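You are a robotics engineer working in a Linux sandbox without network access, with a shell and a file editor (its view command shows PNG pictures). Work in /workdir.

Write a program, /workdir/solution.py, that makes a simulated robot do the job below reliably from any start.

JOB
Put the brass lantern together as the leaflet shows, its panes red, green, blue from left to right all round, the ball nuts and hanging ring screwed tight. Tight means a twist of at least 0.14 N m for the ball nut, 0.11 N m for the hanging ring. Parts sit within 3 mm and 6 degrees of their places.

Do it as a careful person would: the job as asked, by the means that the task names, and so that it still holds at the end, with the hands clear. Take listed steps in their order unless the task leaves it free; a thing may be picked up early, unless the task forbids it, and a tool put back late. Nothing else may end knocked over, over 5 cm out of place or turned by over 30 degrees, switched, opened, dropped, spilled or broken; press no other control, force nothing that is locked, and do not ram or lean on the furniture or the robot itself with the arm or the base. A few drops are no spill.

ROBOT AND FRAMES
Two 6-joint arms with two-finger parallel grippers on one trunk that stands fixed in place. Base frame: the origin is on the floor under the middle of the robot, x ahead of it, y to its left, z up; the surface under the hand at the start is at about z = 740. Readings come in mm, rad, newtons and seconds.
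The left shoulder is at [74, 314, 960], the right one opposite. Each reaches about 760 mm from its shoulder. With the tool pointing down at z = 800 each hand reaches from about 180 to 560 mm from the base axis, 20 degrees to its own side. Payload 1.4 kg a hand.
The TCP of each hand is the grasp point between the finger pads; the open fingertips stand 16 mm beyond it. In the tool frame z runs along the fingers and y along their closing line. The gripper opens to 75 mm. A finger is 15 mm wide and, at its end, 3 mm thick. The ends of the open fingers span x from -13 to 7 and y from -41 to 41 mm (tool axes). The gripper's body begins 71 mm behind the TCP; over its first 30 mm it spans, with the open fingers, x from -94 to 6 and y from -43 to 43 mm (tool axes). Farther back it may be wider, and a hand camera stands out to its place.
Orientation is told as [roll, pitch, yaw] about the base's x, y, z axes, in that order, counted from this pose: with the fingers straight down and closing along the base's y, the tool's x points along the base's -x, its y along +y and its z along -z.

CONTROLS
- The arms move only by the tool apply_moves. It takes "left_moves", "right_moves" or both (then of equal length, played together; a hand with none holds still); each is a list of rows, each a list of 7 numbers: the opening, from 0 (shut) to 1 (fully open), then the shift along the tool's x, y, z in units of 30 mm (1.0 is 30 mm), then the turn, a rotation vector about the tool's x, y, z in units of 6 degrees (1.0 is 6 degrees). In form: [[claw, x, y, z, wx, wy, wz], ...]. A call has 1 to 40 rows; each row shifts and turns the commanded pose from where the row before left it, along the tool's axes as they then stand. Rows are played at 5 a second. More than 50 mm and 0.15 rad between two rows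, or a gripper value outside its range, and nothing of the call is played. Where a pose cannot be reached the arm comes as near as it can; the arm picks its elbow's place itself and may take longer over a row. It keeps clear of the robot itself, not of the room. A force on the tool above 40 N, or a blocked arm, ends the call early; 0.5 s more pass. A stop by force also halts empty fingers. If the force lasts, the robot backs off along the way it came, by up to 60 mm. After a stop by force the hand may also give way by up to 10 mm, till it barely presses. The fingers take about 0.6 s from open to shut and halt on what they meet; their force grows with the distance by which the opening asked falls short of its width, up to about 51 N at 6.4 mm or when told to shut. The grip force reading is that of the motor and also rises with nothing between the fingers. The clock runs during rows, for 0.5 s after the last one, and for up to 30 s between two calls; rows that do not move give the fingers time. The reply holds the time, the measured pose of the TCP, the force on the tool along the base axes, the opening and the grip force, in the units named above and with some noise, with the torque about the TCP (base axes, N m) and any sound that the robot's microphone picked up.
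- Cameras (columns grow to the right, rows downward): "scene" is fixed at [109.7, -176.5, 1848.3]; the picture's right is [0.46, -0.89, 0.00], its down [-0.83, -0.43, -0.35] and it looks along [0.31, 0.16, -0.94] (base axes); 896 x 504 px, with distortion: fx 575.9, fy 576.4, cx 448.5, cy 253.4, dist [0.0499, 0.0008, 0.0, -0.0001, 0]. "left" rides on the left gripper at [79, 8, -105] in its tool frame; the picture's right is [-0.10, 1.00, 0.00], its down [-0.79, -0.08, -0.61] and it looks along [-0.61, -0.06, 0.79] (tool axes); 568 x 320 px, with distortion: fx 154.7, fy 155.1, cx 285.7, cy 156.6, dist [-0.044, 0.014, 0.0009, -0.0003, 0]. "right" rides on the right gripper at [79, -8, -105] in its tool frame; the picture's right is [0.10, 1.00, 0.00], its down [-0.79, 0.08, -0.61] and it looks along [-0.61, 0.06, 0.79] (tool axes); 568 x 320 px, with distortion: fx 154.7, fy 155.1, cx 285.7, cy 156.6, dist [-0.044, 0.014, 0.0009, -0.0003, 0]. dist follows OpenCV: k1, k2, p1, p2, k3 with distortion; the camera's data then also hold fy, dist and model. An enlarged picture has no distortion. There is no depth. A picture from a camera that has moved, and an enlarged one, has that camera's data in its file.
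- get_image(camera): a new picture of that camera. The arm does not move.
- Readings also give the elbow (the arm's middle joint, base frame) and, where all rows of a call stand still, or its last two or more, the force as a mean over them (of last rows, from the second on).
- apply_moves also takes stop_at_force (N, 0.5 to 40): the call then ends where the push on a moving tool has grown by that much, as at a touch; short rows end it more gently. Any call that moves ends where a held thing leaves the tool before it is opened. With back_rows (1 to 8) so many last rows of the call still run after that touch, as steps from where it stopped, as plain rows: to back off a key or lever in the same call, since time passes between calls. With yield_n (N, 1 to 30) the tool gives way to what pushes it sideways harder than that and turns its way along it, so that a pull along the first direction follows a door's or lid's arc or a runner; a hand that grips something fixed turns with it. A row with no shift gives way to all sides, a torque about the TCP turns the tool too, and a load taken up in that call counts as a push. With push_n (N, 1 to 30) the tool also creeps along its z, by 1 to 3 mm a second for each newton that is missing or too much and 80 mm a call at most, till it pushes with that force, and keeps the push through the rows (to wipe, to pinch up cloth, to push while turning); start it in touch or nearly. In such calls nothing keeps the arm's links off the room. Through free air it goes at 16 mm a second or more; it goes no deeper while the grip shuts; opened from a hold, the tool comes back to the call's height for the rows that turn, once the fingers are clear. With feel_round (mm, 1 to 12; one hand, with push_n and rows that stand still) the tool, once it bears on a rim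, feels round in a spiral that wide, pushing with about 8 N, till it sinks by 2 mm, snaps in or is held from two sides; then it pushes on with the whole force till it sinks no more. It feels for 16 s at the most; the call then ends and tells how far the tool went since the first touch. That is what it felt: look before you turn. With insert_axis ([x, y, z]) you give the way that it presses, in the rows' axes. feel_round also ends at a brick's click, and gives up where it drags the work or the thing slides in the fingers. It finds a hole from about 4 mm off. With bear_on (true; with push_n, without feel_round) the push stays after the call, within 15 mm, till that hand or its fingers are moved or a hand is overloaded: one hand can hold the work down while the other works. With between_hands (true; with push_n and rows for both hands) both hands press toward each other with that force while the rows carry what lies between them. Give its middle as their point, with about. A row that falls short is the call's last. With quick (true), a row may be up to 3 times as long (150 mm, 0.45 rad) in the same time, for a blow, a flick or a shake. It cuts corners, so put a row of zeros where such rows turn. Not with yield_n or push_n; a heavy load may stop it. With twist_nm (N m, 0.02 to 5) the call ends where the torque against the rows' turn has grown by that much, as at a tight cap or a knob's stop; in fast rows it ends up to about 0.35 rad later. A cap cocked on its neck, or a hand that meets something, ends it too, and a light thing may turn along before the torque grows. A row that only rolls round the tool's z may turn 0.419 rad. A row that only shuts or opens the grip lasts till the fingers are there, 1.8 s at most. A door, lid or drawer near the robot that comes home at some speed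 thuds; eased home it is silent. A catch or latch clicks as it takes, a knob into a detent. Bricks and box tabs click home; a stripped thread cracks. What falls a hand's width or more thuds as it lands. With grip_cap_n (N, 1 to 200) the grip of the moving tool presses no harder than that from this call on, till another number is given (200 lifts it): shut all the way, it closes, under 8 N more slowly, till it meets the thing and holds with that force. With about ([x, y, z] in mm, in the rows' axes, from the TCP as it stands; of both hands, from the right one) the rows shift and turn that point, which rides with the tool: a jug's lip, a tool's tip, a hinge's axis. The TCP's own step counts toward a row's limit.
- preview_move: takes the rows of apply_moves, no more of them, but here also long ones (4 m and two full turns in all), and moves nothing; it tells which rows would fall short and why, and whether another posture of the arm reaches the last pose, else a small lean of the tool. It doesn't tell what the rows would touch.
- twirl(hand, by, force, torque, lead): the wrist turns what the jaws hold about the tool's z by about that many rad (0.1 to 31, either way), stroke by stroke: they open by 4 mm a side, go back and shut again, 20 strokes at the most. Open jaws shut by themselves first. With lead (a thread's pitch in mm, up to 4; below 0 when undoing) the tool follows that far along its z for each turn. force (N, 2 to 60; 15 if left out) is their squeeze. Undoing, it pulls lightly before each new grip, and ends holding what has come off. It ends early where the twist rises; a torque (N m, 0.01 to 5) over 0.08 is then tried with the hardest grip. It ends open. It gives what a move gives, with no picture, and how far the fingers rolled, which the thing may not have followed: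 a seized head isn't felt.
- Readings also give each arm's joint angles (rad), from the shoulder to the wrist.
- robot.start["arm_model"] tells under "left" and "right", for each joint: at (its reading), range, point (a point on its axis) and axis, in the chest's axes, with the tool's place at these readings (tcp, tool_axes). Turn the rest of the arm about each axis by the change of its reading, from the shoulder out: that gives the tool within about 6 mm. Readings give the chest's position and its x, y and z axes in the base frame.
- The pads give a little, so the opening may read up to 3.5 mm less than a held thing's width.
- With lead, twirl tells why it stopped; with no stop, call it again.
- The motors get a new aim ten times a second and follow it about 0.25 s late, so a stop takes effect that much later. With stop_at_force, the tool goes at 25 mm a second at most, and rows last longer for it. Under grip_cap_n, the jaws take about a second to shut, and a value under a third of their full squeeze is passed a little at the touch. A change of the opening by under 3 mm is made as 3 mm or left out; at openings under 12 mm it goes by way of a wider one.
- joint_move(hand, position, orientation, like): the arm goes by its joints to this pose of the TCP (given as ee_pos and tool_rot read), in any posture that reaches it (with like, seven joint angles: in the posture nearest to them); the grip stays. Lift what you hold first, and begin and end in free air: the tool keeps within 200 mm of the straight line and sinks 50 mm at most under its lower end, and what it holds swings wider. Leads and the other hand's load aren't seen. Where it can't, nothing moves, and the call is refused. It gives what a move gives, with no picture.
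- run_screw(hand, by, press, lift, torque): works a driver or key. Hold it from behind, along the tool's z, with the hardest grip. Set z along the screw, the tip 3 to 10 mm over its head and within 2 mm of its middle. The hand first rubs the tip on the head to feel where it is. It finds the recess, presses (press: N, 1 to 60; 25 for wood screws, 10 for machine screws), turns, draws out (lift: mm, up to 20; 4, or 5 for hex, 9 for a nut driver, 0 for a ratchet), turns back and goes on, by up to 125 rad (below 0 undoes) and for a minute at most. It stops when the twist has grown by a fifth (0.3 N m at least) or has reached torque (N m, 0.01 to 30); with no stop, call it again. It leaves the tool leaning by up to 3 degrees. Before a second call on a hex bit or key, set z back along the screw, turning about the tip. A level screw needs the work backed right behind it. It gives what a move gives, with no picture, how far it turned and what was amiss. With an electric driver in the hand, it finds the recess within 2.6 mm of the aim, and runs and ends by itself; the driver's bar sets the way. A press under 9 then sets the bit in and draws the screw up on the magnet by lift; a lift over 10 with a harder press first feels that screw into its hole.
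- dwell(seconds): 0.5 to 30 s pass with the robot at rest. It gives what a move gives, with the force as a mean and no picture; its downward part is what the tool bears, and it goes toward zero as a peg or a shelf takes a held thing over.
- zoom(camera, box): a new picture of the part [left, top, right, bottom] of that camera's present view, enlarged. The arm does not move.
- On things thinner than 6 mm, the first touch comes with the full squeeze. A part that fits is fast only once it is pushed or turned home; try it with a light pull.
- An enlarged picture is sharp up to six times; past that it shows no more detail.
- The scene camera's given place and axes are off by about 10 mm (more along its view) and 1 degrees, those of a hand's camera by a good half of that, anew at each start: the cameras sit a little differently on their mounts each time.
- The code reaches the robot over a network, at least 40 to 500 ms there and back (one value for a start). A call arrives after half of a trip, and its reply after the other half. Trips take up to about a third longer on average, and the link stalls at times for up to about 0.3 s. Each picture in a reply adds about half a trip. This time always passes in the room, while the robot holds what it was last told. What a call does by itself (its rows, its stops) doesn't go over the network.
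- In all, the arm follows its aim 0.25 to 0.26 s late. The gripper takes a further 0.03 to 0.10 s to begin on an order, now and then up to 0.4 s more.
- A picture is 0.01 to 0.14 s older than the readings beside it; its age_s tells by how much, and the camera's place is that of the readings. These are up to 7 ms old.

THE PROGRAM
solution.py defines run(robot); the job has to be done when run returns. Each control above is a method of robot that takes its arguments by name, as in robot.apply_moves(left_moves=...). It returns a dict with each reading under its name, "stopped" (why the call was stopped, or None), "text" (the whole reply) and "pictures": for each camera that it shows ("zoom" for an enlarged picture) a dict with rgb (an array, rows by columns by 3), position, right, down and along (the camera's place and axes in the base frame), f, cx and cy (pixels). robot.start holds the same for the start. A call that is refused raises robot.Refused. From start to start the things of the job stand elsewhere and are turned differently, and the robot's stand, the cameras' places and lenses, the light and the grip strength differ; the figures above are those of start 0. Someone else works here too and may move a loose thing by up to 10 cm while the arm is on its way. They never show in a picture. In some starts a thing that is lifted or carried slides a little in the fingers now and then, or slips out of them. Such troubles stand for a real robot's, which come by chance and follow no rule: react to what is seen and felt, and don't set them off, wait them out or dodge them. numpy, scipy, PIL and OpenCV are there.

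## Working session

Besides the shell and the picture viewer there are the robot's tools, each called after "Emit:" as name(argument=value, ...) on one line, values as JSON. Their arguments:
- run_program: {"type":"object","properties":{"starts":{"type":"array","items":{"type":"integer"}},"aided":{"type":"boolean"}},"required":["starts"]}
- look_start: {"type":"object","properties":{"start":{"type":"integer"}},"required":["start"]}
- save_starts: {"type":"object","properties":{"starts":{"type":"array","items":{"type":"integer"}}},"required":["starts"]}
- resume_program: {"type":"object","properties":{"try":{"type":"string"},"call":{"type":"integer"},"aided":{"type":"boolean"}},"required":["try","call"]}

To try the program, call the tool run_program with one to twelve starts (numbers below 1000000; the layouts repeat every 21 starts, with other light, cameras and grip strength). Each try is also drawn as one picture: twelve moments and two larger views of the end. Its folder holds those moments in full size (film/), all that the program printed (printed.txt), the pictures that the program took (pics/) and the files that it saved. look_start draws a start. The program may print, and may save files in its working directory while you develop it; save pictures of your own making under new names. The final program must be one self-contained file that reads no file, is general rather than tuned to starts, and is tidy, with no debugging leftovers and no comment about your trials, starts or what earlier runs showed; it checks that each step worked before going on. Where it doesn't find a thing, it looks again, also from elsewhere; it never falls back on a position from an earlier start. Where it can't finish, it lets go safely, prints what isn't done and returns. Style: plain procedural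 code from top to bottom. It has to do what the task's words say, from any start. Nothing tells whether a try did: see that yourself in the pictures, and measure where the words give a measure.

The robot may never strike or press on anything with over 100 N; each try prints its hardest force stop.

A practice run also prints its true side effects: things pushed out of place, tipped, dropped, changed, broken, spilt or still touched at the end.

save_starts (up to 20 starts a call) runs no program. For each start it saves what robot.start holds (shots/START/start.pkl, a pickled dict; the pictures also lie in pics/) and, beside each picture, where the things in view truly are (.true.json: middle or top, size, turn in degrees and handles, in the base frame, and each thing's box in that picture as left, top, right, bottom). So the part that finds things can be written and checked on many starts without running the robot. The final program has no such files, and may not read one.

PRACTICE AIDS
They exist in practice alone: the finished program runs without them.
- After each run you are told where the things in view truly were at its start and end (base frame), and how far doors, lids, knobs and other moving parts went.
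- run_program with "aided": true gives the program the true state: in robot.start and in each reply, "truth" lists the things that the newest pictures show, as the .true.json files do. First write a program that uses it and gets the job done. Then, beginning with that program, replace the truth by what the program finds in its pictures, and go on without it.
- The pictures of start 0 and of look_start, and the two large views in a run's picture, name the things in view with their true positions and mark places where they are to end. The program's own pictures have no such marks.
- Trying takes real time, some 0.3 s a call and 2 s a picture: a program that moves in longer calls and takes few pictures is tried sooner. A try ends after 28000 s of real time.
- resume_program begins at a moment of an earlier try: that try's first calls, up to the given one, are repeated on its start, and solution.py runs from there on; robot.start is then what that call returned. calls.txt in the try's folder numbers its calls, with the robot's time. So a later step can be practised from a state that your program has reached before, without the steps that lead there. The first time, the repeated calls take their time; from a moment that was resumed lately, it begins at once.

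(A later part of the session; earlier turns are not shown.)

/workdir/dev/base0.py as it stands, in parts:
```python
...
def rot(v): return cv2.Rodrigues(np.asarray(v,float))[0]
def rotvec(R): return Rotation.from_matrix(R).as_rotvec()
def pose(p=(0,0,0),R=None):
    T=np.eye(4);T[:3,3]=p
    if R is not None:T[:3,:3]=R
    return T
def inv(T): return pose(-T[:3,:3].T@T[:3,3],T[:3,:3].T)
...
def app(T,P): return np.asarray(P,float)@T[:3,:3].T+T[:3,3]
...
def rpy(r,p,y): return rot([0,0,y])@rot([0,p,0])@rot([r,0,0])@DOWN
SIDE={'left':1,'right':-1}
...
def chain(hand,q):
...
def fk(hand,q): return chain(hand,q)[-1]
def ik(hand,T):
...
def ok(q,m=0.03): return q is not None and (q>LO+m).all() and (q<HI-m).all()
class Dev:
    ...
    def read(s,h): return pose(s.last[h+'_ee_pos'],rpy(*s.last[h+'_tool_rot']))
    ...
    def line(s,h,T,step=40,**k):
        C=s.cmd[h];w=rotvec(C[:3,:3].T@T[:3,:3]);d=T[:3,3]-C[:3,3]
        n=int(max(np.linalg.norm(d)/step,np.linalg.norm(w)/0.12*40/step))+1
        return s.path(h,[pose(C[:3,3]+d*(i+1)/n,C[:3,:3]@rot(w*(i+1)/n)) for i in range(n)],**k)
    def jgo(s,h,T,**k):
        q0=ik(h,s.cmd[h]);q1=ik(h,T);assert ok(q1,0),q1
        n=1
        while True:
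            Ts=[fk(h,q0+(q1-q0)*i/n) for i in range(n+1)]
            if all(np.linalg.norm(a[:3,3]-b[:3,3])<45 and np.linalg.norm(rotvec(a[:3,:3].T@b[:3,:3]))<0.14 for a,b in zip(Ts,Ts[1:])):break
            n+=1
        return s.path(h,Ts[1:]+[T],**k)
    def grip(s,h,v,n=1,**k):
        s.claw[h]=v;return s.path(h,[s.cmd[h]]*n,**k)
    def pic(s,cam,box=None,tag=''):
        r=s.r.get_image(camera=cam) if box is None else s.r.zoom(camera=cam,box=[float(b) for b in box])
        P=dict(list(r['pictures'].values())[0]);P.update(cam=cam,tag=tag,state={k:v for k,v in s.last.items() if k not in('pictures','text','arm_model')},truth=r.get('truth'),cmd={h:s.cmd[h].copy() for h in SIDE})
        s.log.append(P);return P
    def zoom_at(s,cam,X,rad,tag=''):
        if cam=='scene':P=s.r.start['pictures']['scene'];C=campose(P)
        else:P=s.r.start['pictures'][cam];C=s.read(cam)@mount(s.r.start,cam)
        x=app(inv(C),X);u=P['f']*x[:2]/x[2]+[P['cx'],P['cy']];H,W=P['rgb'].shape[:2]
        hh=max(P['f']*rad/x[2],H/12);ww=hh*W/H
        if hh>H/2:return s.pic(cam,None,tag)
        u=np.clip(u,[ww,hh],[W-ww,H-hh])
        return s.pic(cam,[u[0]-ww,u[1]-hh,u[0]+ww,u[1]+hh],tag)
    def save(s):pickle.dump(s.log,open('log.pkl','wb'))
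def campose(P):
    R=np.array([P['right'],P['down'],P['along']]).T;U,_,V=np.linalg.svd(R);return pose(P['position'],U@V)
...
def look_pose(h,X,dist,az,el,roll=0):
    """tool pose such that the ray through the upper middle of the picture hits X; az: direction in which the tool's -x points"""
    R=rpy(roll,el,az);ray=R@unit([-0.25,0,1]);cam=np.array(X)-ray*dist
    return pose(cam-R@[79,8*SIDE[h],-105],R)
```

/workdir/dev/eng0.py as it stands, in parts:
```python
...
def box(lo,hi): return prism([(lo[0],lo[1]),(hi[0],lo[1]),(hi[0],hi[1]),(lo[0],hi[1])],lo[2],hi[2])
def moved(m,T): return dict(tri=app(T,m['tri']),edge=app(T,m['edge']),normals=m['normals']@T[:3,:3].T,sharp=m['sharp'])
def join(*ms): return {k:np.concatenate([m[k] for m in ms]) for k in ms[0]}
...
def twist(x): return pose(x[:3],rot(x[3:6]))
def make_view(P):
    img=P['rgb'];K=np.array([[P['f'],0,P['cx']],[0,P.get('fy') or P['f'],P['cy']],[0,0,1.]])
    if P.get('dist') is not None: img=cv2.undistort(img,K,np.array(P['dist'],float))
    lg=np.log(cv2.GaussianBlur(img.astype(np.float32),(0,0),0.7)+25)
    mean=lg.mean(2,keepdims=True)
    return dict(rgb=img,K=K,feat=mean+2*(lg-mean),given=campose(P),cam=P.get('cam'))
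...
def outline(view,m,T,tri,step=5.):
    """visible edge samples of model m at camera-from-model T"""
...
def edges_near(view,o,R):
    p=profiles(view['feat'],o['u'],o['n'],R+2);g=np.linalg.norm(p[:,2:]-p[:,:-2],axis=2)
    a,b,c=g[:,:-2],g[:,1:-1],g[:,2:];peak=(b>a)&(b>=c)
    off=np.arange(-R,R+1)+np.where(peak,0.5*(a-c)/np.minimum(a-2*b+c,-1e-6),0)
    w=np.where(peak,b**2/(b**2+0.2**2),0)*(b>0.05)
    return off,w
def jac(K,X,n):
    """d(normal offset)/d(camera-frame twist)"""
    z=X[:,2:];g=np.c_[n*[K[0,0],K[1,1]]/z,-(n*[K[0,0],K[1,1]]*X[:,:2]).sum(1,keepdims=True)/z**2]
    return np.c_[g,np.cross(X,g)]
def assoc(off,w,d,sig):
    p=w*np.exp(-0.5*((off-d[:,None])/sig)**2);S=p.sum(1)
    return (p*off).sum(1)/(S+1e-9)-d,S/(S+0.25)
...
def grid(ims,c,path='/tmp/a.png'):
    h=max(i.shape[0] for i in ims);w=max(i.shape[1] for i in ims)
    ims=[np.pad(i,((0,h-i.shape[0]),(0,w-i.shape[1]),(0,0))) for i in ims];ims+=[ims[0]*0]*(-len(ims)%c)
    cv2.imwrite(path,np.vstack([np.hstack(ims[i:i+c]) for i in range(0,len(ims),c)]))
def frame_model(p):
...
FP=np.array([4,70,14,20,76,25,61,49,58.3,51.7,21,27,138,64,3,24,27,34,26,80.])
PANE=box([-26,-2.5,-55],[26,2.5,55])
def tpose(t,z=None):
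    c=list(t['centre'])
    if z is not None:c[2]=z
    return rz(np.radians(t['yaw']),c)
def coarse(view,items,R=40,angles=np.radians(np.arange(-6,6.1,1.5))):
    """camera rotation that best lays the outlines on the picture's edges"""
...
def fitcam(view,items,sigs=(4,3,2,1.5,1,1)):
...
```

View /tmp/a.png

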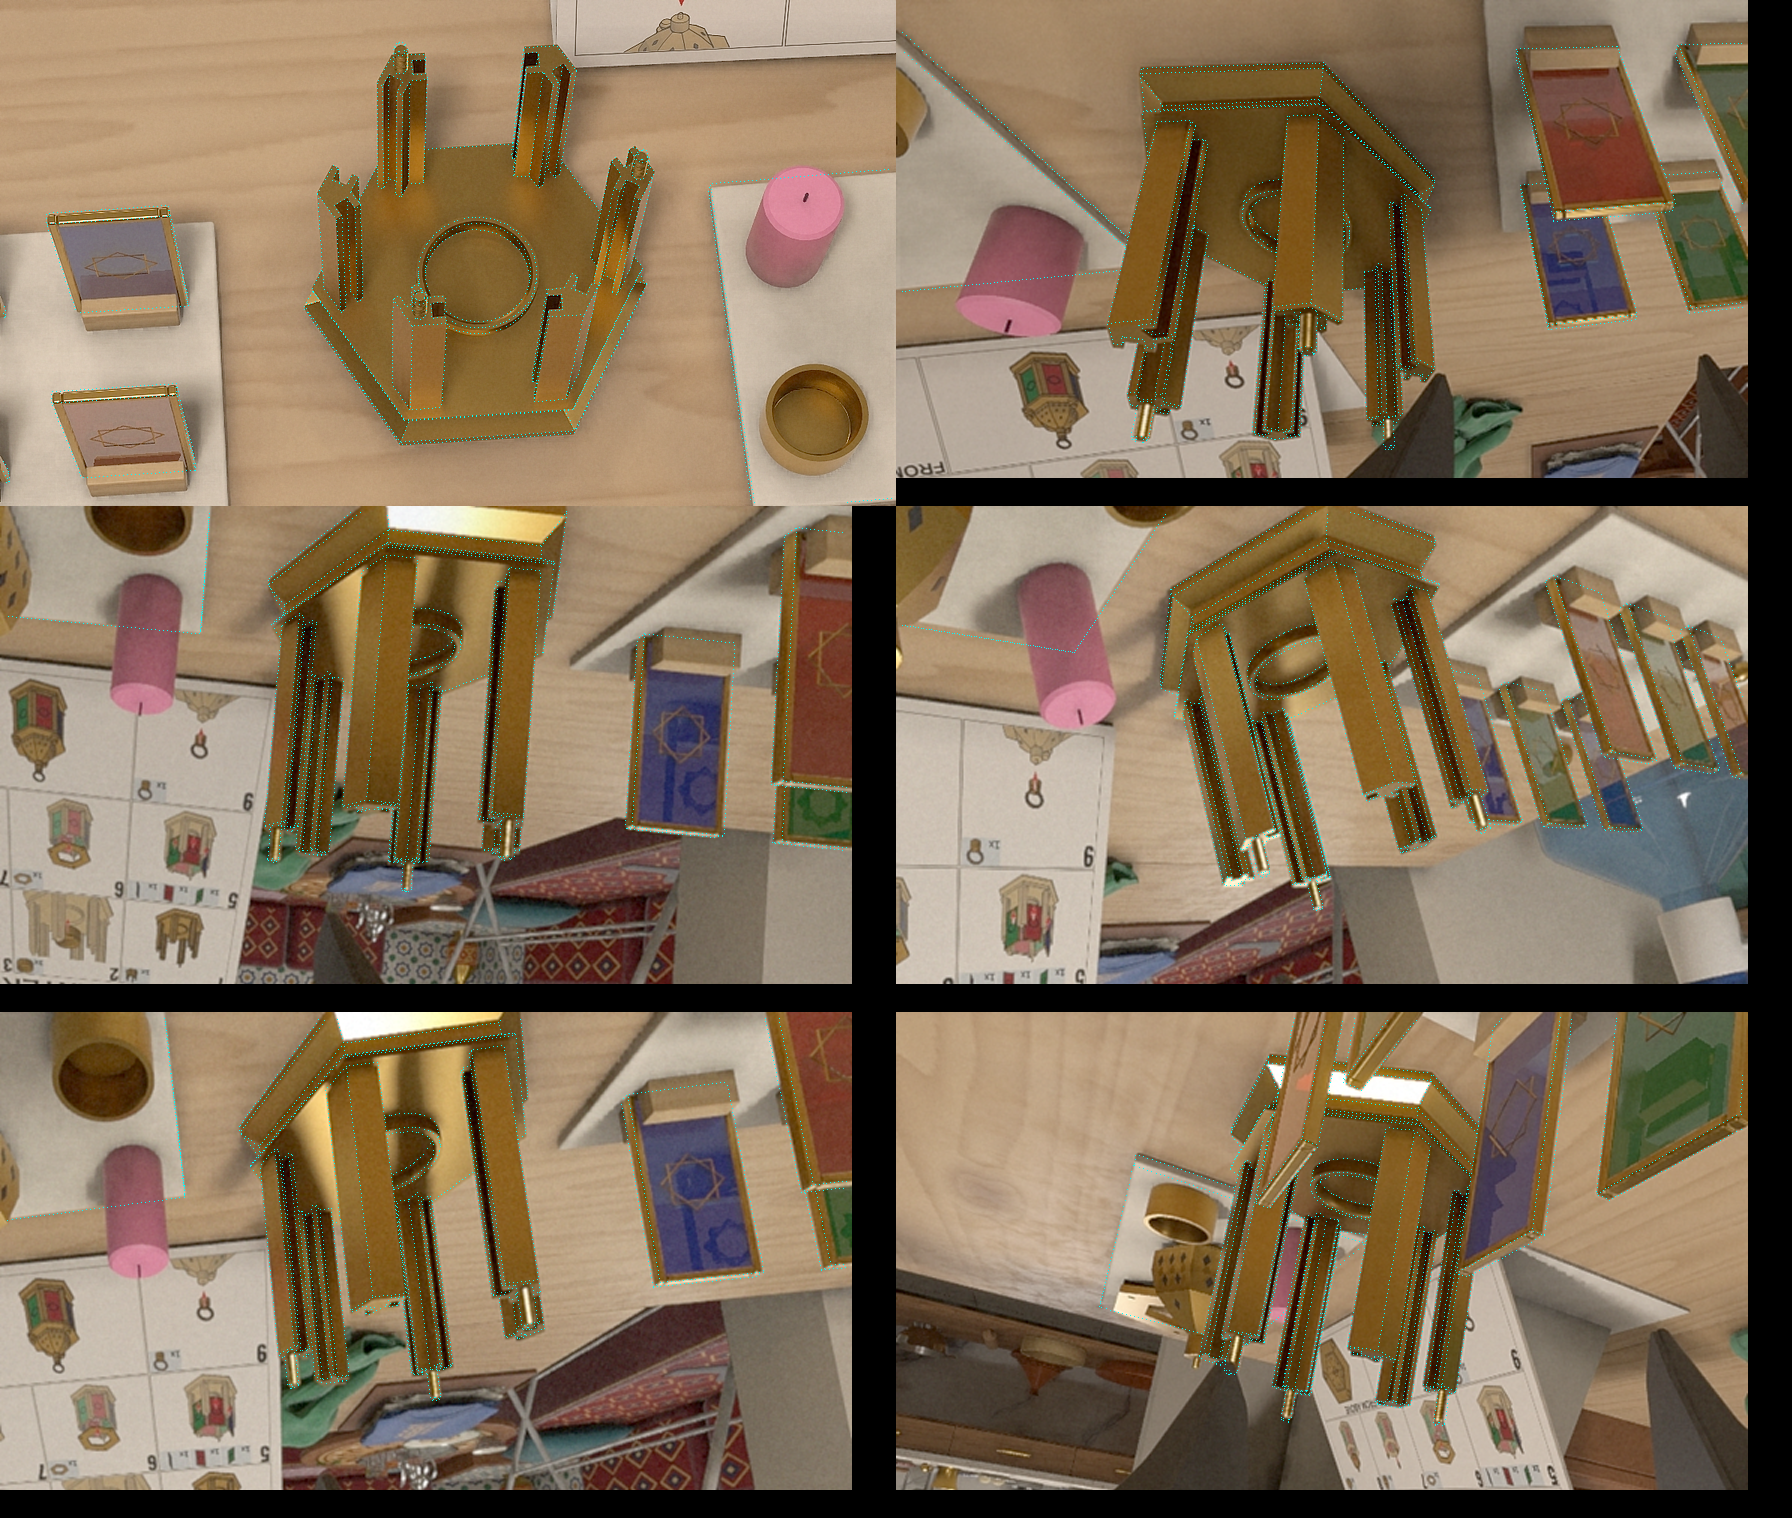

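```bash
cd /workdir/dev; cat > sfit.py <<'E'
from eng0 import *
def shapefit(views,Ts,worldfn,p0,sigs=(3,2,1.5,1,1,.8),prior=3.,freecam=True):
    """Ts: camera-from-world per view; worldfn(p)->mesh in world"""
    p=np.array(p0,float);n=len(p);Ts=list(Ts)
    for sig in sigs:
        m=worldfn(p);dm=[(worldfn(p+np.eye(n)[k]*.01)['edge']-m['edge'])/.01 for k in range(n)];data=[]
        for v,T in zip(views,Ts):
            o=outline(v,m,T,app(T,m['tri']),4);J=jac(v['K'],app(T,o['X']),o['n']);t=o['t'][:,None]
            Jp=np.array([((d[o['e'],0]*(1-t)+d[o['e'],1]*t)@T[:3,:3].T*J[:,:3]).sum(1) for d in dm]).T
            data.append((*edges_near(v,o,int(3*sig)+2),J,Jp))
        xs=np.zeros((len(views),6));dp=np.zeros(n)
        for _ in range(8):
            H=np.eye(n)/prior**2;b=-(p+dp-p0)/prior**2;keep=[];sc=[]
            for (off,w,J,Jp),x in zip(data,xs):
                r,W=assoc(off,w,J@x+Jp@dp,sig);A=np.linalg.inv(J.T@(J*W[:,None])+np.diag([1e-1]*3+[1e3]*3)*(1 if freecam else 1e9));B=J.T@(Jp*W[:,None]);c=J.T@(W*r)
                H+=Jp.T@(Jp*W[:,None])-B.T@A@B;b+=Jp.T@(W*r)-B.T@A@c;keep.append((A,B,c));sc.append(W.mean())
            s=np.linalg.solve(H,b);dp+=s
            for x,(A,B,c) in zip(xs,keep):x+=A@(c-B@s)
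        p+=dp;Ts=[twist(x)@T for x,T in zip(xs,Ts)]
        print(sig,p.round(2),np.mean(sc).round(3))
    return p,Ts,sc
E
cat > t2.py <<'E'
from sfit import *
L=pickle.load(open('../runs/004_start2/log.pkl','rb'))
import json
TT=json.load(open('../shots/2/pics/000_scene.true.json'))['things']
def world(p):
    hw,hi,ho,hh,y0,y1,x0,x1=p[20:28]
    ms=[moved(frame_model(np.r_[p[:19],80]),tpose(TT[0],740)),box([x0,y0,740],[x1,y1,748])]
    for t in TT:
        if 'pane' in t['name']: ms+=[moved(m,tpose(t)) for m in (PANE,box([-hw,hi,-55],[hw,ho,-55+hh]),box([-hw,-ho,-55],[hw,-hi,-55+hh]))]
    return join(*ms)
p0=np.r_[FP,20,3,13,14,40,420,415,575]
W=world(p0);views=[];Ts=[];ids=[]
for i,P in enumerate(L):
    if P['tag'] in('calz',) or i in(104,105):
        v=make_view(P);T=inv(v['given']);T=coarse(v,[(W,T)])@T;D,s,n=fitcam(v,[(W,T)]);T=D@T
        if s>.45:views.append(v);Ts.append(T);ids.append(i)
        else:print('bad',i,s)
p,Ts,sc=shapefit(views,Ts,world,p0)
print(np.round(sc,2))
pickle.dump((p,ids,Ts),open('fit2.pkl','wb'))
for i,T,v in zip(ids,Ts,views):
    h=L[i]['cam']
    if h=='scene':print(inv(T)[:3,3]-v['given'][:3,3],np.degrees(rotvec(T[:3,:3].T@v['given'][:3,:3].T)));continue
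    st=L[i]['state'];R=pose(st[h+'_ee_pos'],rpy(*st[h+'_tool_rot']));M=inv(R)@v['given'];E=inv(R)@inv(T)@inv(M)
    print(h[0],np.delete(st[h+'_joint angles'],2),E[:3,3].round(1),np.degrees(rotvec(E[:3,:3])).round(1),np.degrees(R[:3,:3]@rotvec(E[:3,:3])).round(1))
E
timeout 500 python3 t2.py
```

```text
bad 27 0.32751542134354567
bad 45 0.3496879284977685
bad 51 0.36890615384019537
3 [  2.28  70.25  12.73  21.52  76.18  26.36  60.69  51.04  58.64  51.61  21.16  26.43 139.92  63.48   1.1   25.62  25.57  31.94  26.75  80.    22.07   2.09  11.54  18.94  47.75 413.64 415.06 574.12] 0.796
2 [  1.25  70.56  13.11  21.01  76.1   27.35  60.87  51.26  58.57  51.68  21.13  26.44 140.16  63.54   0.78  25.63  25.78  33.26  27.12  80.    21.85   1.98  11.6   19.47  50.15 409.91 415.22 574.26] 0.759
1.5 [  0.82  70.47  13.07  20.96  76.05  27.77  60.98  51.69  58.21  51.84  21.12  26.85 140.27  63.69   0.26  25.42  25.92  33.34  27.53  80.    21.79   3.    11.61  19.5   50.19 409.77 415.24 574.28] 0.72
1 [  0.62  70.35  12.89  20.62  75.95  27.86  61.06  52.09  58.01  52.16  21.12  26.46 140.32  63.7   -0.13  25.44  26.14  33.15  27.67  80.    21.74   2.77  11.58  19.49  50.24 409.58 415.1  574.37] 0.654
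1 [  0.58  70.32  12.81  20.58  75.95  27.81  61.06  52.1   58.01  52.2   21.11  26.42 140.23  63.5   -0.1   25.39  26.28  33.08  27.59  80.    21.77   2.77  11.56  19.48  50.24 409.6  415.11 574.37] 0.656
0.8 [  0.51  70.29  12.73  20.46  75.92  27.81  61.07  52.15  57.97  52.21  21.11  26.44 140.24  63.51  -0.06  25.45  26.54  33.04  27.62  80.    21.72   2.79  11.56  19.47  50.26 409.55 415.07 574.36] 0.617
[0.65 0.59 0.61 0.66 0.62 0.63 0.61 0.6  0.63 0.65 0.63 0.62 0.64 0.59 0.64 0.58 0.62 0.63 0.65 0.62 0.6  0.65 0.65 0.61 0.67 0.55 0.63 0.59 0.59 0.54 0.62 0.64 0.56 0.6  0.61 0.63 0.6  0.61 0.61
 0.61 0.6  0.63 0.68]
l [0.3  0.39 1.41 1.   1.5  1.54] [-5.4  5.8  9.2] [-3.9  0.7  0.4] [ 0.8  3.9 -0.8]
l [0.6  0.2  1.76 0.61 1.79 0.09] [ 7.9 10.4 11.7] [0.7 4.1 1.7] [ 2.   3.8 -1.2]
l [ 0.05  0.32  1.65  0.79  0.93 -0.76] [2.3 2.5 7.1] [ 3.2  1.4 -2.1] [-1.   3.8 -0.7]
l [ 0.77 -0.06  1.99  0.62  2.02  0.68] [ 4.1 13.5 13.9] [-1.4  3.3  3. ] [ 3.   3.2 -1.5]
l [0.76 0.47 1.37 0.99 2.15 1.19] [-2.8 12.6 14.8] [-2.7  1.6  3.3] [ 2.9  3.3 -1.1]
l [ 0.22  0.77  0.81  1.29  1.22 -0.06] [2.8 6.  3.7] [ 1.3  3.6 -1.1] [-0.1  3.9 -0.5]
l [ 0.44  0.42  1.12  1.3   1.48 -1.4 ] [ 6.6 -2.5  9.9] [ 4.8 -0.3  0.1] [ 1.1  4.6 -0.8]
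l [ 0.38  0.4   1.36  0.96  1.42 -0.47] [6.7 4.1 7.5] [3.  3.3 0.1] [ 0.8  4.2 -1.1]
l [1.   0.36 1.54 1.02 2.34 1.34] [-2.8 14.2 17.1] [-2.7  0.9  4.1] [ 4.1  2.7 -1. ]
l [0.57 0.4  1.35 0.96 1.8  0.5 ] [ 2.7 12.7 10.6] [-0.8  3.7  1.7] [ 1.6  3.6 -1.2]
l [0.39 0.51 1.09 1.18 1.51 0.15] [3.  8.4 6.6] [0.3 4.1 0.3] [ 0.9  3.9 -0.8]
l [ 0.15  0.31  1.64  0.76  1.04 -0.89] [6.5 2.3 6.6] [ 3.9  1.1 -1.6] [-0.6  4.1 -1.2]
l [ 0.14  0.73  0.83  1.42  1.06 -1.05] [3.1 0.2 5. ] [ 4.   0.6 -1.4] [-0.8  4.1 -0.8]
l [ 0.19  0.63  1.1   1.14  1.11 -0.57] [4.7 3.9 4.7] [ 3.2  2.3 -1.3] [-0.6  4.  -0.9]
l [ 0.32  0.66  1.1   1.13  1.21 -1.07] [7.8 1.1 5.5] [ 4.2  0.8 -0.9] [ 0.2  4.3 -0.9]
l [ 0.79  0.46  1.26  1.11  2.   -0.17] [ 8.1  7.4 12.4] [1.8 3.5 2.8] [ 2.6  3.9 -1.3]
l [ 0.2   0.42  1.18  1.21  1.22 -0.52] [3.8 3.2 6. ] [ 3.   2.7 -1. ] [-0.2  4.1 -0.8]
l [ 0.44  0.11  1.62  0.92  1.51 -0.65] [8.1 2.3 9.4] [3.7 2.6 0.4] [ 1.1  4.3 -1.2]
l [0.73 0.53 1.25 1.05 2.07 0.82] [ 0.  13.6 13.9] [-2.   2.9  2.9] [ 2.6  3.6 -1.1]
r [ 0.32 -0.07  1.89  0.87  1.66 -1.58] [-3.4  2.9  1.9] [ 2.4 -0.4 -0.2] [ 0.9 -2.2  0.6]
r [ 0.58 -0.37  2.4   0.39  2.06  0.43] [-2.2  6.2  0.7] [-1.6 -1.7  0.7] [ 1.5 -1.8  0.9]
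r [-0.34 -0.01  1.92  0.81  0.94 -0.49] [-1.4  2.4  1.5] [ 0.3 -2.  -1.7] [-0.4 -2.6  0.5]
r [-0.22 -0.01  1.85  0.86  1.06 -0.72] [-1.4  2.4  2.1] [ 0.9 -1.9 -1.5] [-0.1 -2.5  0.5]
r [ 0.12 -0.08  1.89  0.77  1.49 -0.01] [-2.5  5.2  2.2] [-0.7 -2.2 -0.6] [ 0.7 -2.2  0.7]
r [0.06 0.58 1.17 1.17 1.54 1.11] [-0.5  4.4  5.3] [-2.8 -0.3 -0.6] [ 1.  -2.6  0.7]
r [ 0.27  0.38  1.45  1.01  1.56 -1.  ] [-1.7  3.9  4.9] [ 1.7 -1.6 -0.3] [ 0.9 -2.1  0.3]
r [ 0.2   0.3   1.27  1.23  1.57 -0.21] [-1.4  5.9  4.7] [-0.3 -2.3 -0.5] [ 1.  -2.1  0.7]
r [ 0.46 -0.38  2.29  0.53  1.92  0.54] [-2.   5.6  0.6] [-2.  -1.7  0.4] [ 1.4 -2.   0.9]
r [-0.35  0.02  1.99  0.76  0.85 -1.32] [-1.   2.   1.9] [ 1.7 -1.  -2. ] [-0.5 -2.7  0.5]
r [ 0.48  0.55  0.96  1.44  1.88 -0.36] [-2.7  7.7  6.4] [ 0.  -2.2  0.3] [ 1.6 -1.5  0.5]
r [0.78 0.11 1.81 0.93 2.31 1.  ] [1.5 4.8 2.9] [-2.1 -0.3  1.3] [ 2.2 -1.1  0.6]
r [-0.07  0.46  1.33  1.05  1.23  0.09] [-1.5  2.2  3.3] [-1.  -2.2 -1.1] [ 0.5 -2.5  0.5]
r [ 0.3   0.16  1.54  1.05  1.65 -0.68] [-2.3  5.2  4. ] [ 0.9 -2.2 -0.2] [ 1.1 -2.1  0.6]
r [-0.29  0.4   1.29  1.34  0.96 -1.45] [2.  2.7 2.7] [ 2.  -0.8 -1.7] [-0.3 -2.8  0.3]
r [-0.19  0.05  1.71  1.03  1.09 -1.25] [-0.8  2.9  2.2] [ 1.9 -1.2 -1.6] [-0.2 -2.7  0.6]
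r [0.15 0.72 0.91 1.42 1.71 1.59] [-2.3  3.9  6.2] [-2.7  1.1  0.2] [ 1.4 -2.5  0.3]
r [0.08 0.15 1.53 1.05 1.53 0.92] [-1.1  4.8  2.7] [-2.6 -0.7 -0.6] [ 0.9 -2.5  0.9]
r [0.47 0.27 1.5  1.05 2.04 1.16] [1.2 5.3 2.7] [-2.7 -0.1  0.5] [ 1.8 -1.9  0.9]
r [ 0.23 -0.04  1.85  0.8   1.68  0.67] [-1.7  4.9  2. ] [-2.4 -1.3 -0.2] [ 1.2 -2.3  1. ]
r [-0.33  0.15  1.87  0.83  0.83 -1.42] [-0.9  2.6  1.4] [ 1.8 -0.8 -2.1] [-0.5 -2.8  0.4]
r [-0.31  0.3   1.66  0.97  0.83 -1.29] [0.4 2.4 2.3] [ 1.7 -1.  -2. ] [-0.4 -2.8  0.3]
[-7.85 -0.73 10.63] [0.72 0.12 0.39]
[-6.68  0.63 12.57] [0.65 0.21 0.38]
```

```bash
cd /workdir/dev; cat > t3.py <<'E'
from eng0 import *
from scipy.optimize import least_squares
L=pickle.load(open('../runs/004_start2/log.pkl','rb'))
p,ids,Ts=pickle.load(open('fit2.pkl','rb'))
def torques(h,q):
    c=chain(h,q);ms=[(1,[0,0,132],1.2),(2,[122,0,40],1.),(3,[20,0,-50],.45),(4,[0,0,-20],.35),(5,[0,0,-50],.7)]
    out=np.zeros(6)
    for j in range(1,6):
        ax=c[j][:3,[2,1,1,1,0,2][j]]*(SIDE[h] if j>3 else 1)
        for k,x,m in ms:
            if k>=j: out[j]+=np.cross(app(c[k],x)-c[j][:3,3],[0,0,-9.81e-3*m])@ax
    return out
for h in SIDE:
    D=[]
    for i,T in zip(ids,Ts):
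        if L[i]['cam']!=h:continue
        st=L[i]['state'];R=pose(st[h+'_ee_pos'],rpy(*st[h+'_tool_rot']));G=campose(L[i]);D.append((inv(R)@G,G,inv(T),np.delete(st[h+'_joint angles'],2),R))
    M=pose(np.mean([d[0][:3,3] for d in D],0),Rotation.from_matrix([d[0][:3,:3] for d in D]).mean().as_matrix());print(repr(M[:3,3].round(3).tolist()),M[:3,:3].round(5).tolist(),np.std([d[0][:3,3] for d in D],0))
    D=[(ik(h,G@inv(M)),C,q) for _,G,C,q,R in D];print('q diff',np.std([a-c for a,b,c in D],0)*1000)
    for name,sc in (('off',np.r_[[3]*6,[5]*3,[.6]*3,[1e-3]*6,[1e-3]*6,[1e-3]*6]),('off+flex',np.r_[[3]*6,[5]*3,[.6]*3,[1]*6,[1e-3]*6,[1e-3]*6]),('off+gain',np.r_[[3]*6,[5]*3,[.6]*3,[1e-3]*6,[1]*6,[1e-3]*6]),('off+base',np.r_[[3]*6,[5]*3,[.6]*3,[1e-3]*6,[1e-3]*6,[5]*3,[1]*3]),('all',np.r_[[3]*6,[5]*3,[.6]*3,[1]*6,[1]*6,[5]*3,[1]*3])):
        def res(x):
            out=[]
            for q,C,_ in D:
                B=pose([60,300*SIDE[h],960]);B=B@pose(x[24:27],rot(np.radians(x[27:30])))@inv(B)
                E=inv(C)@B@fk(h,q+np.radians(x[:6]+x[12:18]*torques(h,q)+x[18:24]*(q-[0,.3,1.4,1,1.57,0])))@M@pose(x[6:9],rot(np.radians(x[9:12])))
                out.append(np.r_[E[:3,3],np.degrees(rotvec(E[:3,:3]))*5])
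            return np.r_[np.ravel(out),x/sc*.5]
        r=least_squares(res,np.zeros(30),loss='soft_l1');e=r.fun[:-30].reshape(-1,6)
        print(h,name,'rms',e.std(0)/[1,1,1,5,5,5],'\n   ',r.x.reshape(-1,6).round(2).tolist())
E
timeout 500 python3 t3.py
```

```text
[79.167, 7.344, -104.429] [[-0.09834, -0.78762, -0.60826], [0.99515, -0.07705, -0.06113], [0.00128, -0.61133, 0.79138]] [0.57 0.3  0.33]
q diff [0.99 1.19 2.79 1.26 1.09 1.04]
left off rms [2.36 3.57 1.49 0.19 0.19 0.14] 
    [[-0.99, 2.59, -3.82, 5.63, -0.76, -1.66], [4.39, -4.55, 8.8, -0.5, -0.52, -0.47], [-0.0, -0.0, 0.0, 0.0, -0.0, 0.0], [-0.0, -0.0, 0.0, -0.0, 0.0, -0.0], [0.0, 0.0, 0.0, 0.0, -0.0, 0.0]]
left off+flex rms [2.32 2.94 1.5  0.22 0.21 0.15] 
    [[-0.95, 2.85, -10.97, 6.16, -0.72, -1.61], [4.64, -4.1, 8.46, -0.45, -0.55, -0.51], [-0.0, -0.03, 1.3, -1.01, -0.34, 0.0], [-0.0, 0.0, 0.0, -0.0, 0.0, -0.0], [0.0, 0.0, 0.0, 0.0, -0.0, 0.0]]
left off+gain rms [1.95 2.25 1.67 0.24 0.22 0.15] 
    [[-1.01, 2.51, -4.17, 5.84, -0.75, -1.6], [4.75, -5.41, 9.41, -0.26, -0.55, -0.52], [0.0, 0.0, 0.0, 0.0, 0.0, 0.0], [0.18, 1.47, 2.98, 2.36, 0.46, -0.05], [0.0, 0.0, 0.0, 0.0, -0.0, 0.0]]
left off+base rms [0.54 0.62 0.52 0.08 0.16 0.07] 
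    [[-0.08, 0.86, -0.02, 4.07, -1.32, -0.66], [1.84, -3.39, 4.12, -0.39, -0.26, -0.24], [0.0, -0.0, -0.0, 0.0, 0.0, -0.0], [0.0, -0.0, 0.0, 0.0, -0.0, -0.0], [15.73, 3.64, -0.31, 0.28, -0.72, 0.01]]
left all rms [0.53 0.56 0.56 0.08 0.12 0.07] 
    [[-0.21, 0.9, 1.85, 3.69, -1.3, -0.66], [1.83, -4.56, 5.29, -0.36, -0.25, -0.23], [0.0, -0.01, -0.32, 0.47, 0.12, -0.0], [0.34, 0.19, 0.32, 0.38, 0.11, -0.02], [15.44, 3.73, 1.47, 0.27, -0.67, 0.02]]
[78.69, -7.299, -104.467] [[0.09636, -0.78789, -0.60823], [0.99535, 0.0763, 0.05885], [4e-05, -0.61107, 0.79158]] [0.6  0.57 0.3 ]
q diff [1.29 1.74 2.84 2.15 1.36 1.42]
right off rms [2.2  2.31 1.38 0.1  0.13 0.07] 
    [[-0.22, -1.75, 3.11, -3.89, -0.74, -0.44], [3.24, 0.95, 1.2, 0.18, 0.22, 0.03], [0.0, 0.0, -0.0, -0.0, 0.0, 0.0], [0.0, 0.0, -0.0, 0.0, -0.0, -0.0], [-0.0, -0.0, -0.0, -0.0, -0.0, -0.0]]
right off+flex rms [2.04 1.22 0.97 0.12 0.13 0.12] 
    [[-0.25, -2.29, 10.73, -4.68, -0.74, -0.47], [3.17, 0.52, 1.94, 0.15, 0.23, 0.03], [-0.0, 0.05, -1.36, 1.46, 0.2, 0.0], [0.0, -0.0, -0.0, 0.0, 0.0, -0.0], [-0.0, -0.0, -0.0, -0.0, -0.0, -0.0]]
right off+gain rms [1.15 1.04 0.98 0.1  0.13 0.1 ] 
    [[-0.26, -2.11, 3.87, -4.01, -0.67, -0.42], [3.2, 0.78, 1.87, 0.21, 0.3, 0.08], [0.0, -0.0, -0.0, 0.0, 0.0, -0.0], [0.38, -0.53, -1.89, -1.86, 0.18, -0.05], [-0.0, -0.0, -0.0, 0.0, -0.0, -0.0]]
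right off+base rms [0.61 0.57 0.58 0.07 0.13 0.06] 
    [[-0.12, -0.01, 0.47, -2.78, -0.77, -0.33], [3.44, -3.19, 7.11, 0.25, 0.22, 0.02], [0.0, 0.0, -0.0, 0.0, 0.0, -0.0], [0.0, 0.0, -0.0, 0.0, -0.0, -0.0], [-10.5, -2.74, 1.3, -0.02, -0.27, -0.01]]
right all rms [0.54 0.52 0.46 0.06 0.1  0.06] 
    [[-0.15, -0.1, 1.43, -2.79, -0.74, -0.35], [3.4, -3.37, 7.37, 0.24, 0.24, 0.04], [-0.0, -0.0, -0.18, 0.55, 0.82, 0.0], [0.18, 0.4, 0.04, 0.11, 0.32, -0.01], [-9.16, -2.34, -0.2, 0.03, -0.44, -0.02]]
```

```bash
cd /workdir/dev; cat > dog.py <<'E'
import threading as _th, os as _os, signal as _sg, sys as _sys, faulthandler as _fh
_LIMIT=LIMIT
def _bark(*a): raise TimeoutError('watchdog')
try:
    _sg.signal(_sg.SIGALRM,_bark);_sg.alarm(_LIMIT)
except Exception as _e: print('no alarm',_e)
_fh.dump_traceback_later(_LIMIT+40,exit=True,file=open('hang.txt','w'))
E
cat > e2.py <<'E'
CAL={'left':([-0.08,0.86,-0.02,4.07,-1.32,-0.66],[15.73,3.64,-0.31,0.28,-0.72,0.01]),'right':([-0.12,-0.01,0.47,-2.78,-0.77,-0.33],[-10.5,-2.74,1.3,-0.02,-0.27,-0.01])}
def BB(h):
    x=np.array(CAL[h][1]);B=pose([60,300*SIDE[h],960]);return B@pose(x[:3],rot(np.radians(x[3:])))@inv(B)
def toread(h,T):
    q=ik(h,inv(BB(h))@T)
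    if q is None:return None
    q=q-np.radians(CAL[h][0])
    return fk(h,q) if ok(q,.02) else None
def run(robot):
    d=Dev(robot);rng=np.random.default_rng(1)
    TT=robot.start['truth'];home={h:d.cmd[h] for h in SIDE}
    HP=[[0,41,16],[0,-41,16],[-94,43,-71],[-94,-43,-71],[100,0,-105]]
    def zt(h,X,rad,tag):
        q=ik(h,d.read(h))+np.radians(CAL[h][0]);Tt=BB(h)@fk(h,q)
        d.zoom_at(h,app(d.read(h)@inv(Tt),X),rad,tag)
    def safe(h,T,zmin):
        q0=ik(h,d.cmd[h]);q=ik(h,T)
        return all(app(fk(h,q0+(q-q0)*a),HP)[:,2].min()>zmin and app(fk(h,q0+(q-q0)*a),HP)[:,0].max()<620 for a in np.linspace(0,1,10))
    try:
        for t in TT:
            if not any(k in t['name'] for k in('cup','candle','dome','crown','nut','ring','frame')):continue
            h='left' if 'nut' in t['name'] or 'ring' in t['name'] else 'right';X=np.array(t['centre']);n=0
            if 'frame' in t['name']:h='left';X=X+[-55,32,60]
            for _ in range(2000):
                if n>=5:break
                T=toread(h,look_pose(h,X,rng.uniform(170,260),rng.uniform(-2,2),rng.uniform(-1.2,.2),rng.uniform(-.5,.5)))
                if T is None or not safe(h,T,(925 if 'frame' in t['name'] else 880)):continue
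                if 'frame' not in t['name'] and (app(T,HP)[:,1]*SIDE[h]).min()<(60 if h=='left' else 180):continue
                n+=1;d.jgo(h,T);zt(h,X,35 if 'frame' in t['name'] else max(t['size'])*.65,t['name'])
            d.jgo(h,home[h])
        # the left gripper as the right camera sees it
        P=np.array([300,60,960]);d.jgo('right',toread('right',pose([300,-150,930],rpy(1.0,0,0)@rot([0,0,-1.2]))) if False else home['right'])
        for _ in range(2000):
            T=toread('right',look_pose('right',P+[20,0,50],270,rng.uniform(1,2),rng.uniform(-1.5,-1),0))
            if T is not None and safe('right',T,900):d.jgo('right',T);break
        for r in ((0,0,0),(0,0,-1.57),(0,0,1.1),(0,0,-2.5),(-.9,0,0),(0,-.9,-1.57)):
            T=toread('left',pose(P+[0,30,0],rpy(*r)))
            if T is None:continue
            d.jgo('left',T)
            for v in (1,0) if r[2] in(0,-1.57) else (1,):
                d.grip('left',v);zt('right',P+[20,30,50],100,'hand')
            d.grip('left',1)
        d.jgo('right',home['right']);d.jgo('left',home['left'])
        h='left';a=np.radians(150);u=np.array([np.cos(a),np.sin(a),0]);post=np.array([530,-70,810.])+u*64
        R=rpy(0,-.9,a-np.pi);G=pose(post,R)
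        d.jgo(h,toread(h,pose(post+u*90+[0,0,160],R)));d.line(h,toread(h,pose(post+u*50+[0,0,30],R)));d.grip(h,.6);d.line(h,toread(h,G),15);d.pic(h,None,'g');print(d.last['left_wrist_force'])
        r=d.grip(h,0,3);print(r['left_grip_width'],r['left_finger_force'],r['left_mean force'])
        r=d.line(h,toread(h,pose(post+[0,0,25],R)),5);r=robot.dwell(seconds=1);print('lift',r['left_mean force'],r['left_moment'],r['left_ee_pos']-d.cmd[h][:3,3]);d.zoom_at('scene',post,150,'g');print(d.pic(h,None,'g')['truth'][0])
        d.line(h,toread(h,G),5)
        r=d.line(h,toread(h,pose(post+[-230,0,0],R)),12);print(r['left_wrist_force']);print(d.pic(h,None,'g')['truth'][0])
        r=d.line(h,toread(h,pose(post+[-230,80,0],R)),12);print(r['left_wrist_force']);print(d.pic(h,None,'g')['truth'][0])
        d.grip(h,.6);d.line(h,toread(h,pose(post+[-230,80,40]+u*40,R)));d.pic('scene')
    finally:d.save()
E
(echo LIMIT=600; cat dog.py base0.py e2.py) > ../solution.py
```

```text
(no output)
```

Emit:
run_program(starts=[2], aided=true)

```text
start 2: the program ran to its end; ended at 222 s after 129 calls; force stops 0; side effects: none; picture: runs/005_start2/film.png
truly, at the start (base frame, mm): lantern frame middle [530.0, -70.0, 818.0], turned -90.0 degrees; lantern pane middle [455.0, 260.0, 803.0], turned -90.0 degrees; lantern pane middle [455.0, 175.0, 803.0], turned -90.0 degrees; lantern pane middle [535.0, 260.0, 803.0], turned -90.0 degrees; lantern pane middle [455.0, 90.0, 803.0], turned -90.0 degrees; lantern pane middle [535.0, 175.0, 803.0], turned -90.0 degrees; lantern pane middle [535.0, 90.0, 803.0], turned -90.0 degrees; candle cup middle [454.0, -217.0, 760.0], turned -89.0 degrees; lantern candle middle [540.0, -215.0, 780.0], turned -89.0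 degrees; crown plate middle [502.0, -484.0, 760.0], turned -89.0 degrees; lantern dome middle [499.0, -323.0, 795.0], turned -59.0 degrees; ball nut middle [468.0, 341.0, 759.0], turned -87.0 degrees; ball nut middle [423.0, 367.0, 759.0], turned -90.0 degrees; ball nut middle [602.0, 335.0, 751.0], turned 26.0 degrees; hanging ring middle [569.0, 378.0, 755.0], turned 145.0 degrees; lantern parts board middle [500.0, -376.0, 748.0], turned -89.0 degrees
truly, at the end (base frame, mm): lantern frame middle [352.0, -14.0, 818.0], turned -106.0 degrees; lantern pane middle [455.0, 260.0, 803.0], turned -90.0 degrees; lantern pane middle [455.0, 175.0, 803.0], turned -90.0 degrees; lantern pane middle [535.0, 260.0, 803.0], turned -90.0 degrees; lantern pane middle [455.0, 90.0, 803.0], turned -90.0 degrees; lantern pane middle [535.0, 175.0, 803.0], turned -90.0 degrees; lantern pane middle [535.0, 90.0, 803.0], turned -90.0 degrees; candle cup middle [454.0, -217.0, 760.0], turned -89.0 degrees; lantern candle middle [540.0, -215.0, 780.0], turned -89.0 degrees; crown plate middle [502.0, -484.0, 760.0], turned -89.0 degrees; lantern dome middle [499.0, -323.0, 795.0], turned -59.0 degrees; ball nut middle [468.0, 341.0, 759.0], turned -87.0 degrees; ball nut middle [423.0, 367.0, 759.0], turned -90.0 degrees; ball nut middle [602.0, 335.0, 751.0], turned 26.0 degrees; hanging ring middle [569.0, 378.0, 755.0], turned 145.0 degrees; pane rack board middle [495.0, 230.0, 754.0], turned -90.0 degrees
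[-2.8, 3.8, 0.5]
24.0 50.0 [1.2, -1.39, 0.91]
lift [2.68, -1.73, -12.0] [-0.2, -0.16, -0.01] [ -8.82   6.89 -18.41]
{'name': 'lantern frame', 'centre': [518.0, -61.0, 821.0], 'size': [160.0, 139.0, 157.0], 'yaw': -90.0, 'tilt': 2, 'foot_top_z': [739.0, 903.0]}
[8.1, -3.1, -5.4]
{'name': 'lantern frame', 'centre': [380.0, -57.0, 818.0], 'size': [160.0, 139.0, 157.0], 'yaw': -87.0, 'tilt': 0, 'foot_top_z': [740.0, 897.0]}
[1.0, -7.7, -6.0]
{'name': 'lantern frame', 'centre': [352.0, -15.0, 818.0], 'size': [160.0, 139.0, 157.0], 'yaw': -106.0, 'tilt': 0, 'foot_top_z': [740.0, 897.0]}
```

```bash
cd /workdir; cat runs/005*/printed.txt
```

```text
[-2.8, 3.8, 0.5]
24.0 50.0 [1.2, -1.39, 0.91]
lift [2.68, -1.73, -12.0] [-0.2, -0.16, -0.01] [ -8.82   6.89 -18.41]
{'name': 'lantern frame', 'centre': [518.0, -61.0, 821.0], 'size': [160.0, 139.0, 157.0], 'yaw': -90.0, 'tilt': 2, 'foot_top_z': [739.0, 903.0]}
[8.1, -3.1, -5.4]
{'name': 'lantern frame', 'centre': [380.0, -57.0, 818.0], 'size': [160.0, 139.0, 157.0], 'yaw': -87.0, 'tilt': 0, 'foot_top_z': [740.0, 897.0]}
[1.0, -7.7, -6.0]
{'name': 'lantern frame', 'centre': [352.0, -15.0, 818.0], 'size': [160.0, 139.0, 157.0], 'yaw': -106.0, 'tilt': 0, 'foot_top_z': [740.0, 897.0]}
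```

```bash
cd /workdir/dev; python3 - <<'E'
from eng0 import *
L=pickle.load(open('../runs/005_start2/log.pkl','rb'))
print([(i,p['tag']) for i,p in enumerate(L) if i==0 or L[i-1]['tag']!=p['tag']],len(L))
for P in L[-6:]:
    s=P['state'];print(s['left_ee_pos'],s['left_tool_rot'],P['cmd']['left'][:3,3],s['left_grip_width'],s['left_wrist_force'],s['left_moment'])
g=lambda x:(255*(x/255.)**.65).astype(np.uint8)
grid([g(P['rgb'][::-1,::-1,::-1]) for P in L if P['tag']=='hand']+[cv2.resize(g(L[-1]['rgb'][...,::-1]),(568,320))],3)
grid([g(P['rgb'][::-1,::-1,::-1])[:,114:454] for P in L[:45] if P['tag']!='lantern candle' and P['tag']!='hand'][::1][:35],7,'/tmp/b.png')
b=cv2.imread('/tmp/b.png');cv2.imwrite('/tmp/b.png',cv2.resize(b,None,fx=.84,fy=.84,interpolation=cv2.INTER_AREA))
E
```

```text
[(0, 'lantern frame'), (5, 'lantern candle'), (10, 'crown plate'), (15, 'lantern dome'), (20, 'ball nut'), (30, 'hanging ring'), (33, 'hand'), (43, 'g'), (48, '')] 49
[471.6, -49.4, 827.4] [-0.047, -0.977, -0.459] [469.17 -50.48 826.52] 44.8 [-2.8, 3.8, 0.5] [-0.1, -0.05, -0.01]
[460.4, -43.0, 833.1] [-0.033, -0.911, -0.478] [469.22 -50.09 851.51] 24.0 [4.1, -3.8, -11.6] [-0.16, -0.21, 0.03]
[460.4, -43.0, 833.1] [-0.033, -0.911, -0.478] [469.22 -50.09 851.51] 24.0 [4.1, -3.8, -11.6] [-0.16, -0.21, 0.03]
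[314.0, -48.5, 826.8] [-0.089, -0.981, -0.38] [233.28 -55.85 825.67] 23.8 [8.1, -3.1, -5.4] [-0.23, 0.01, 0.24]
[305.5, 15.4, 826.4] [-0.138, -0.967, -0.427] [234.6   24.98 824.67] 23.0 [1.0, -7.7, -6.0] [0.09, -0.21, -0.07]
[306.9, 25.4, 827.2] [-0.092, -0.967, -0.426] [198.73  44.68 863.81] 45.0 [1.3, -1.9, -1.9] [-0.03, 0.03, -0.04]
```

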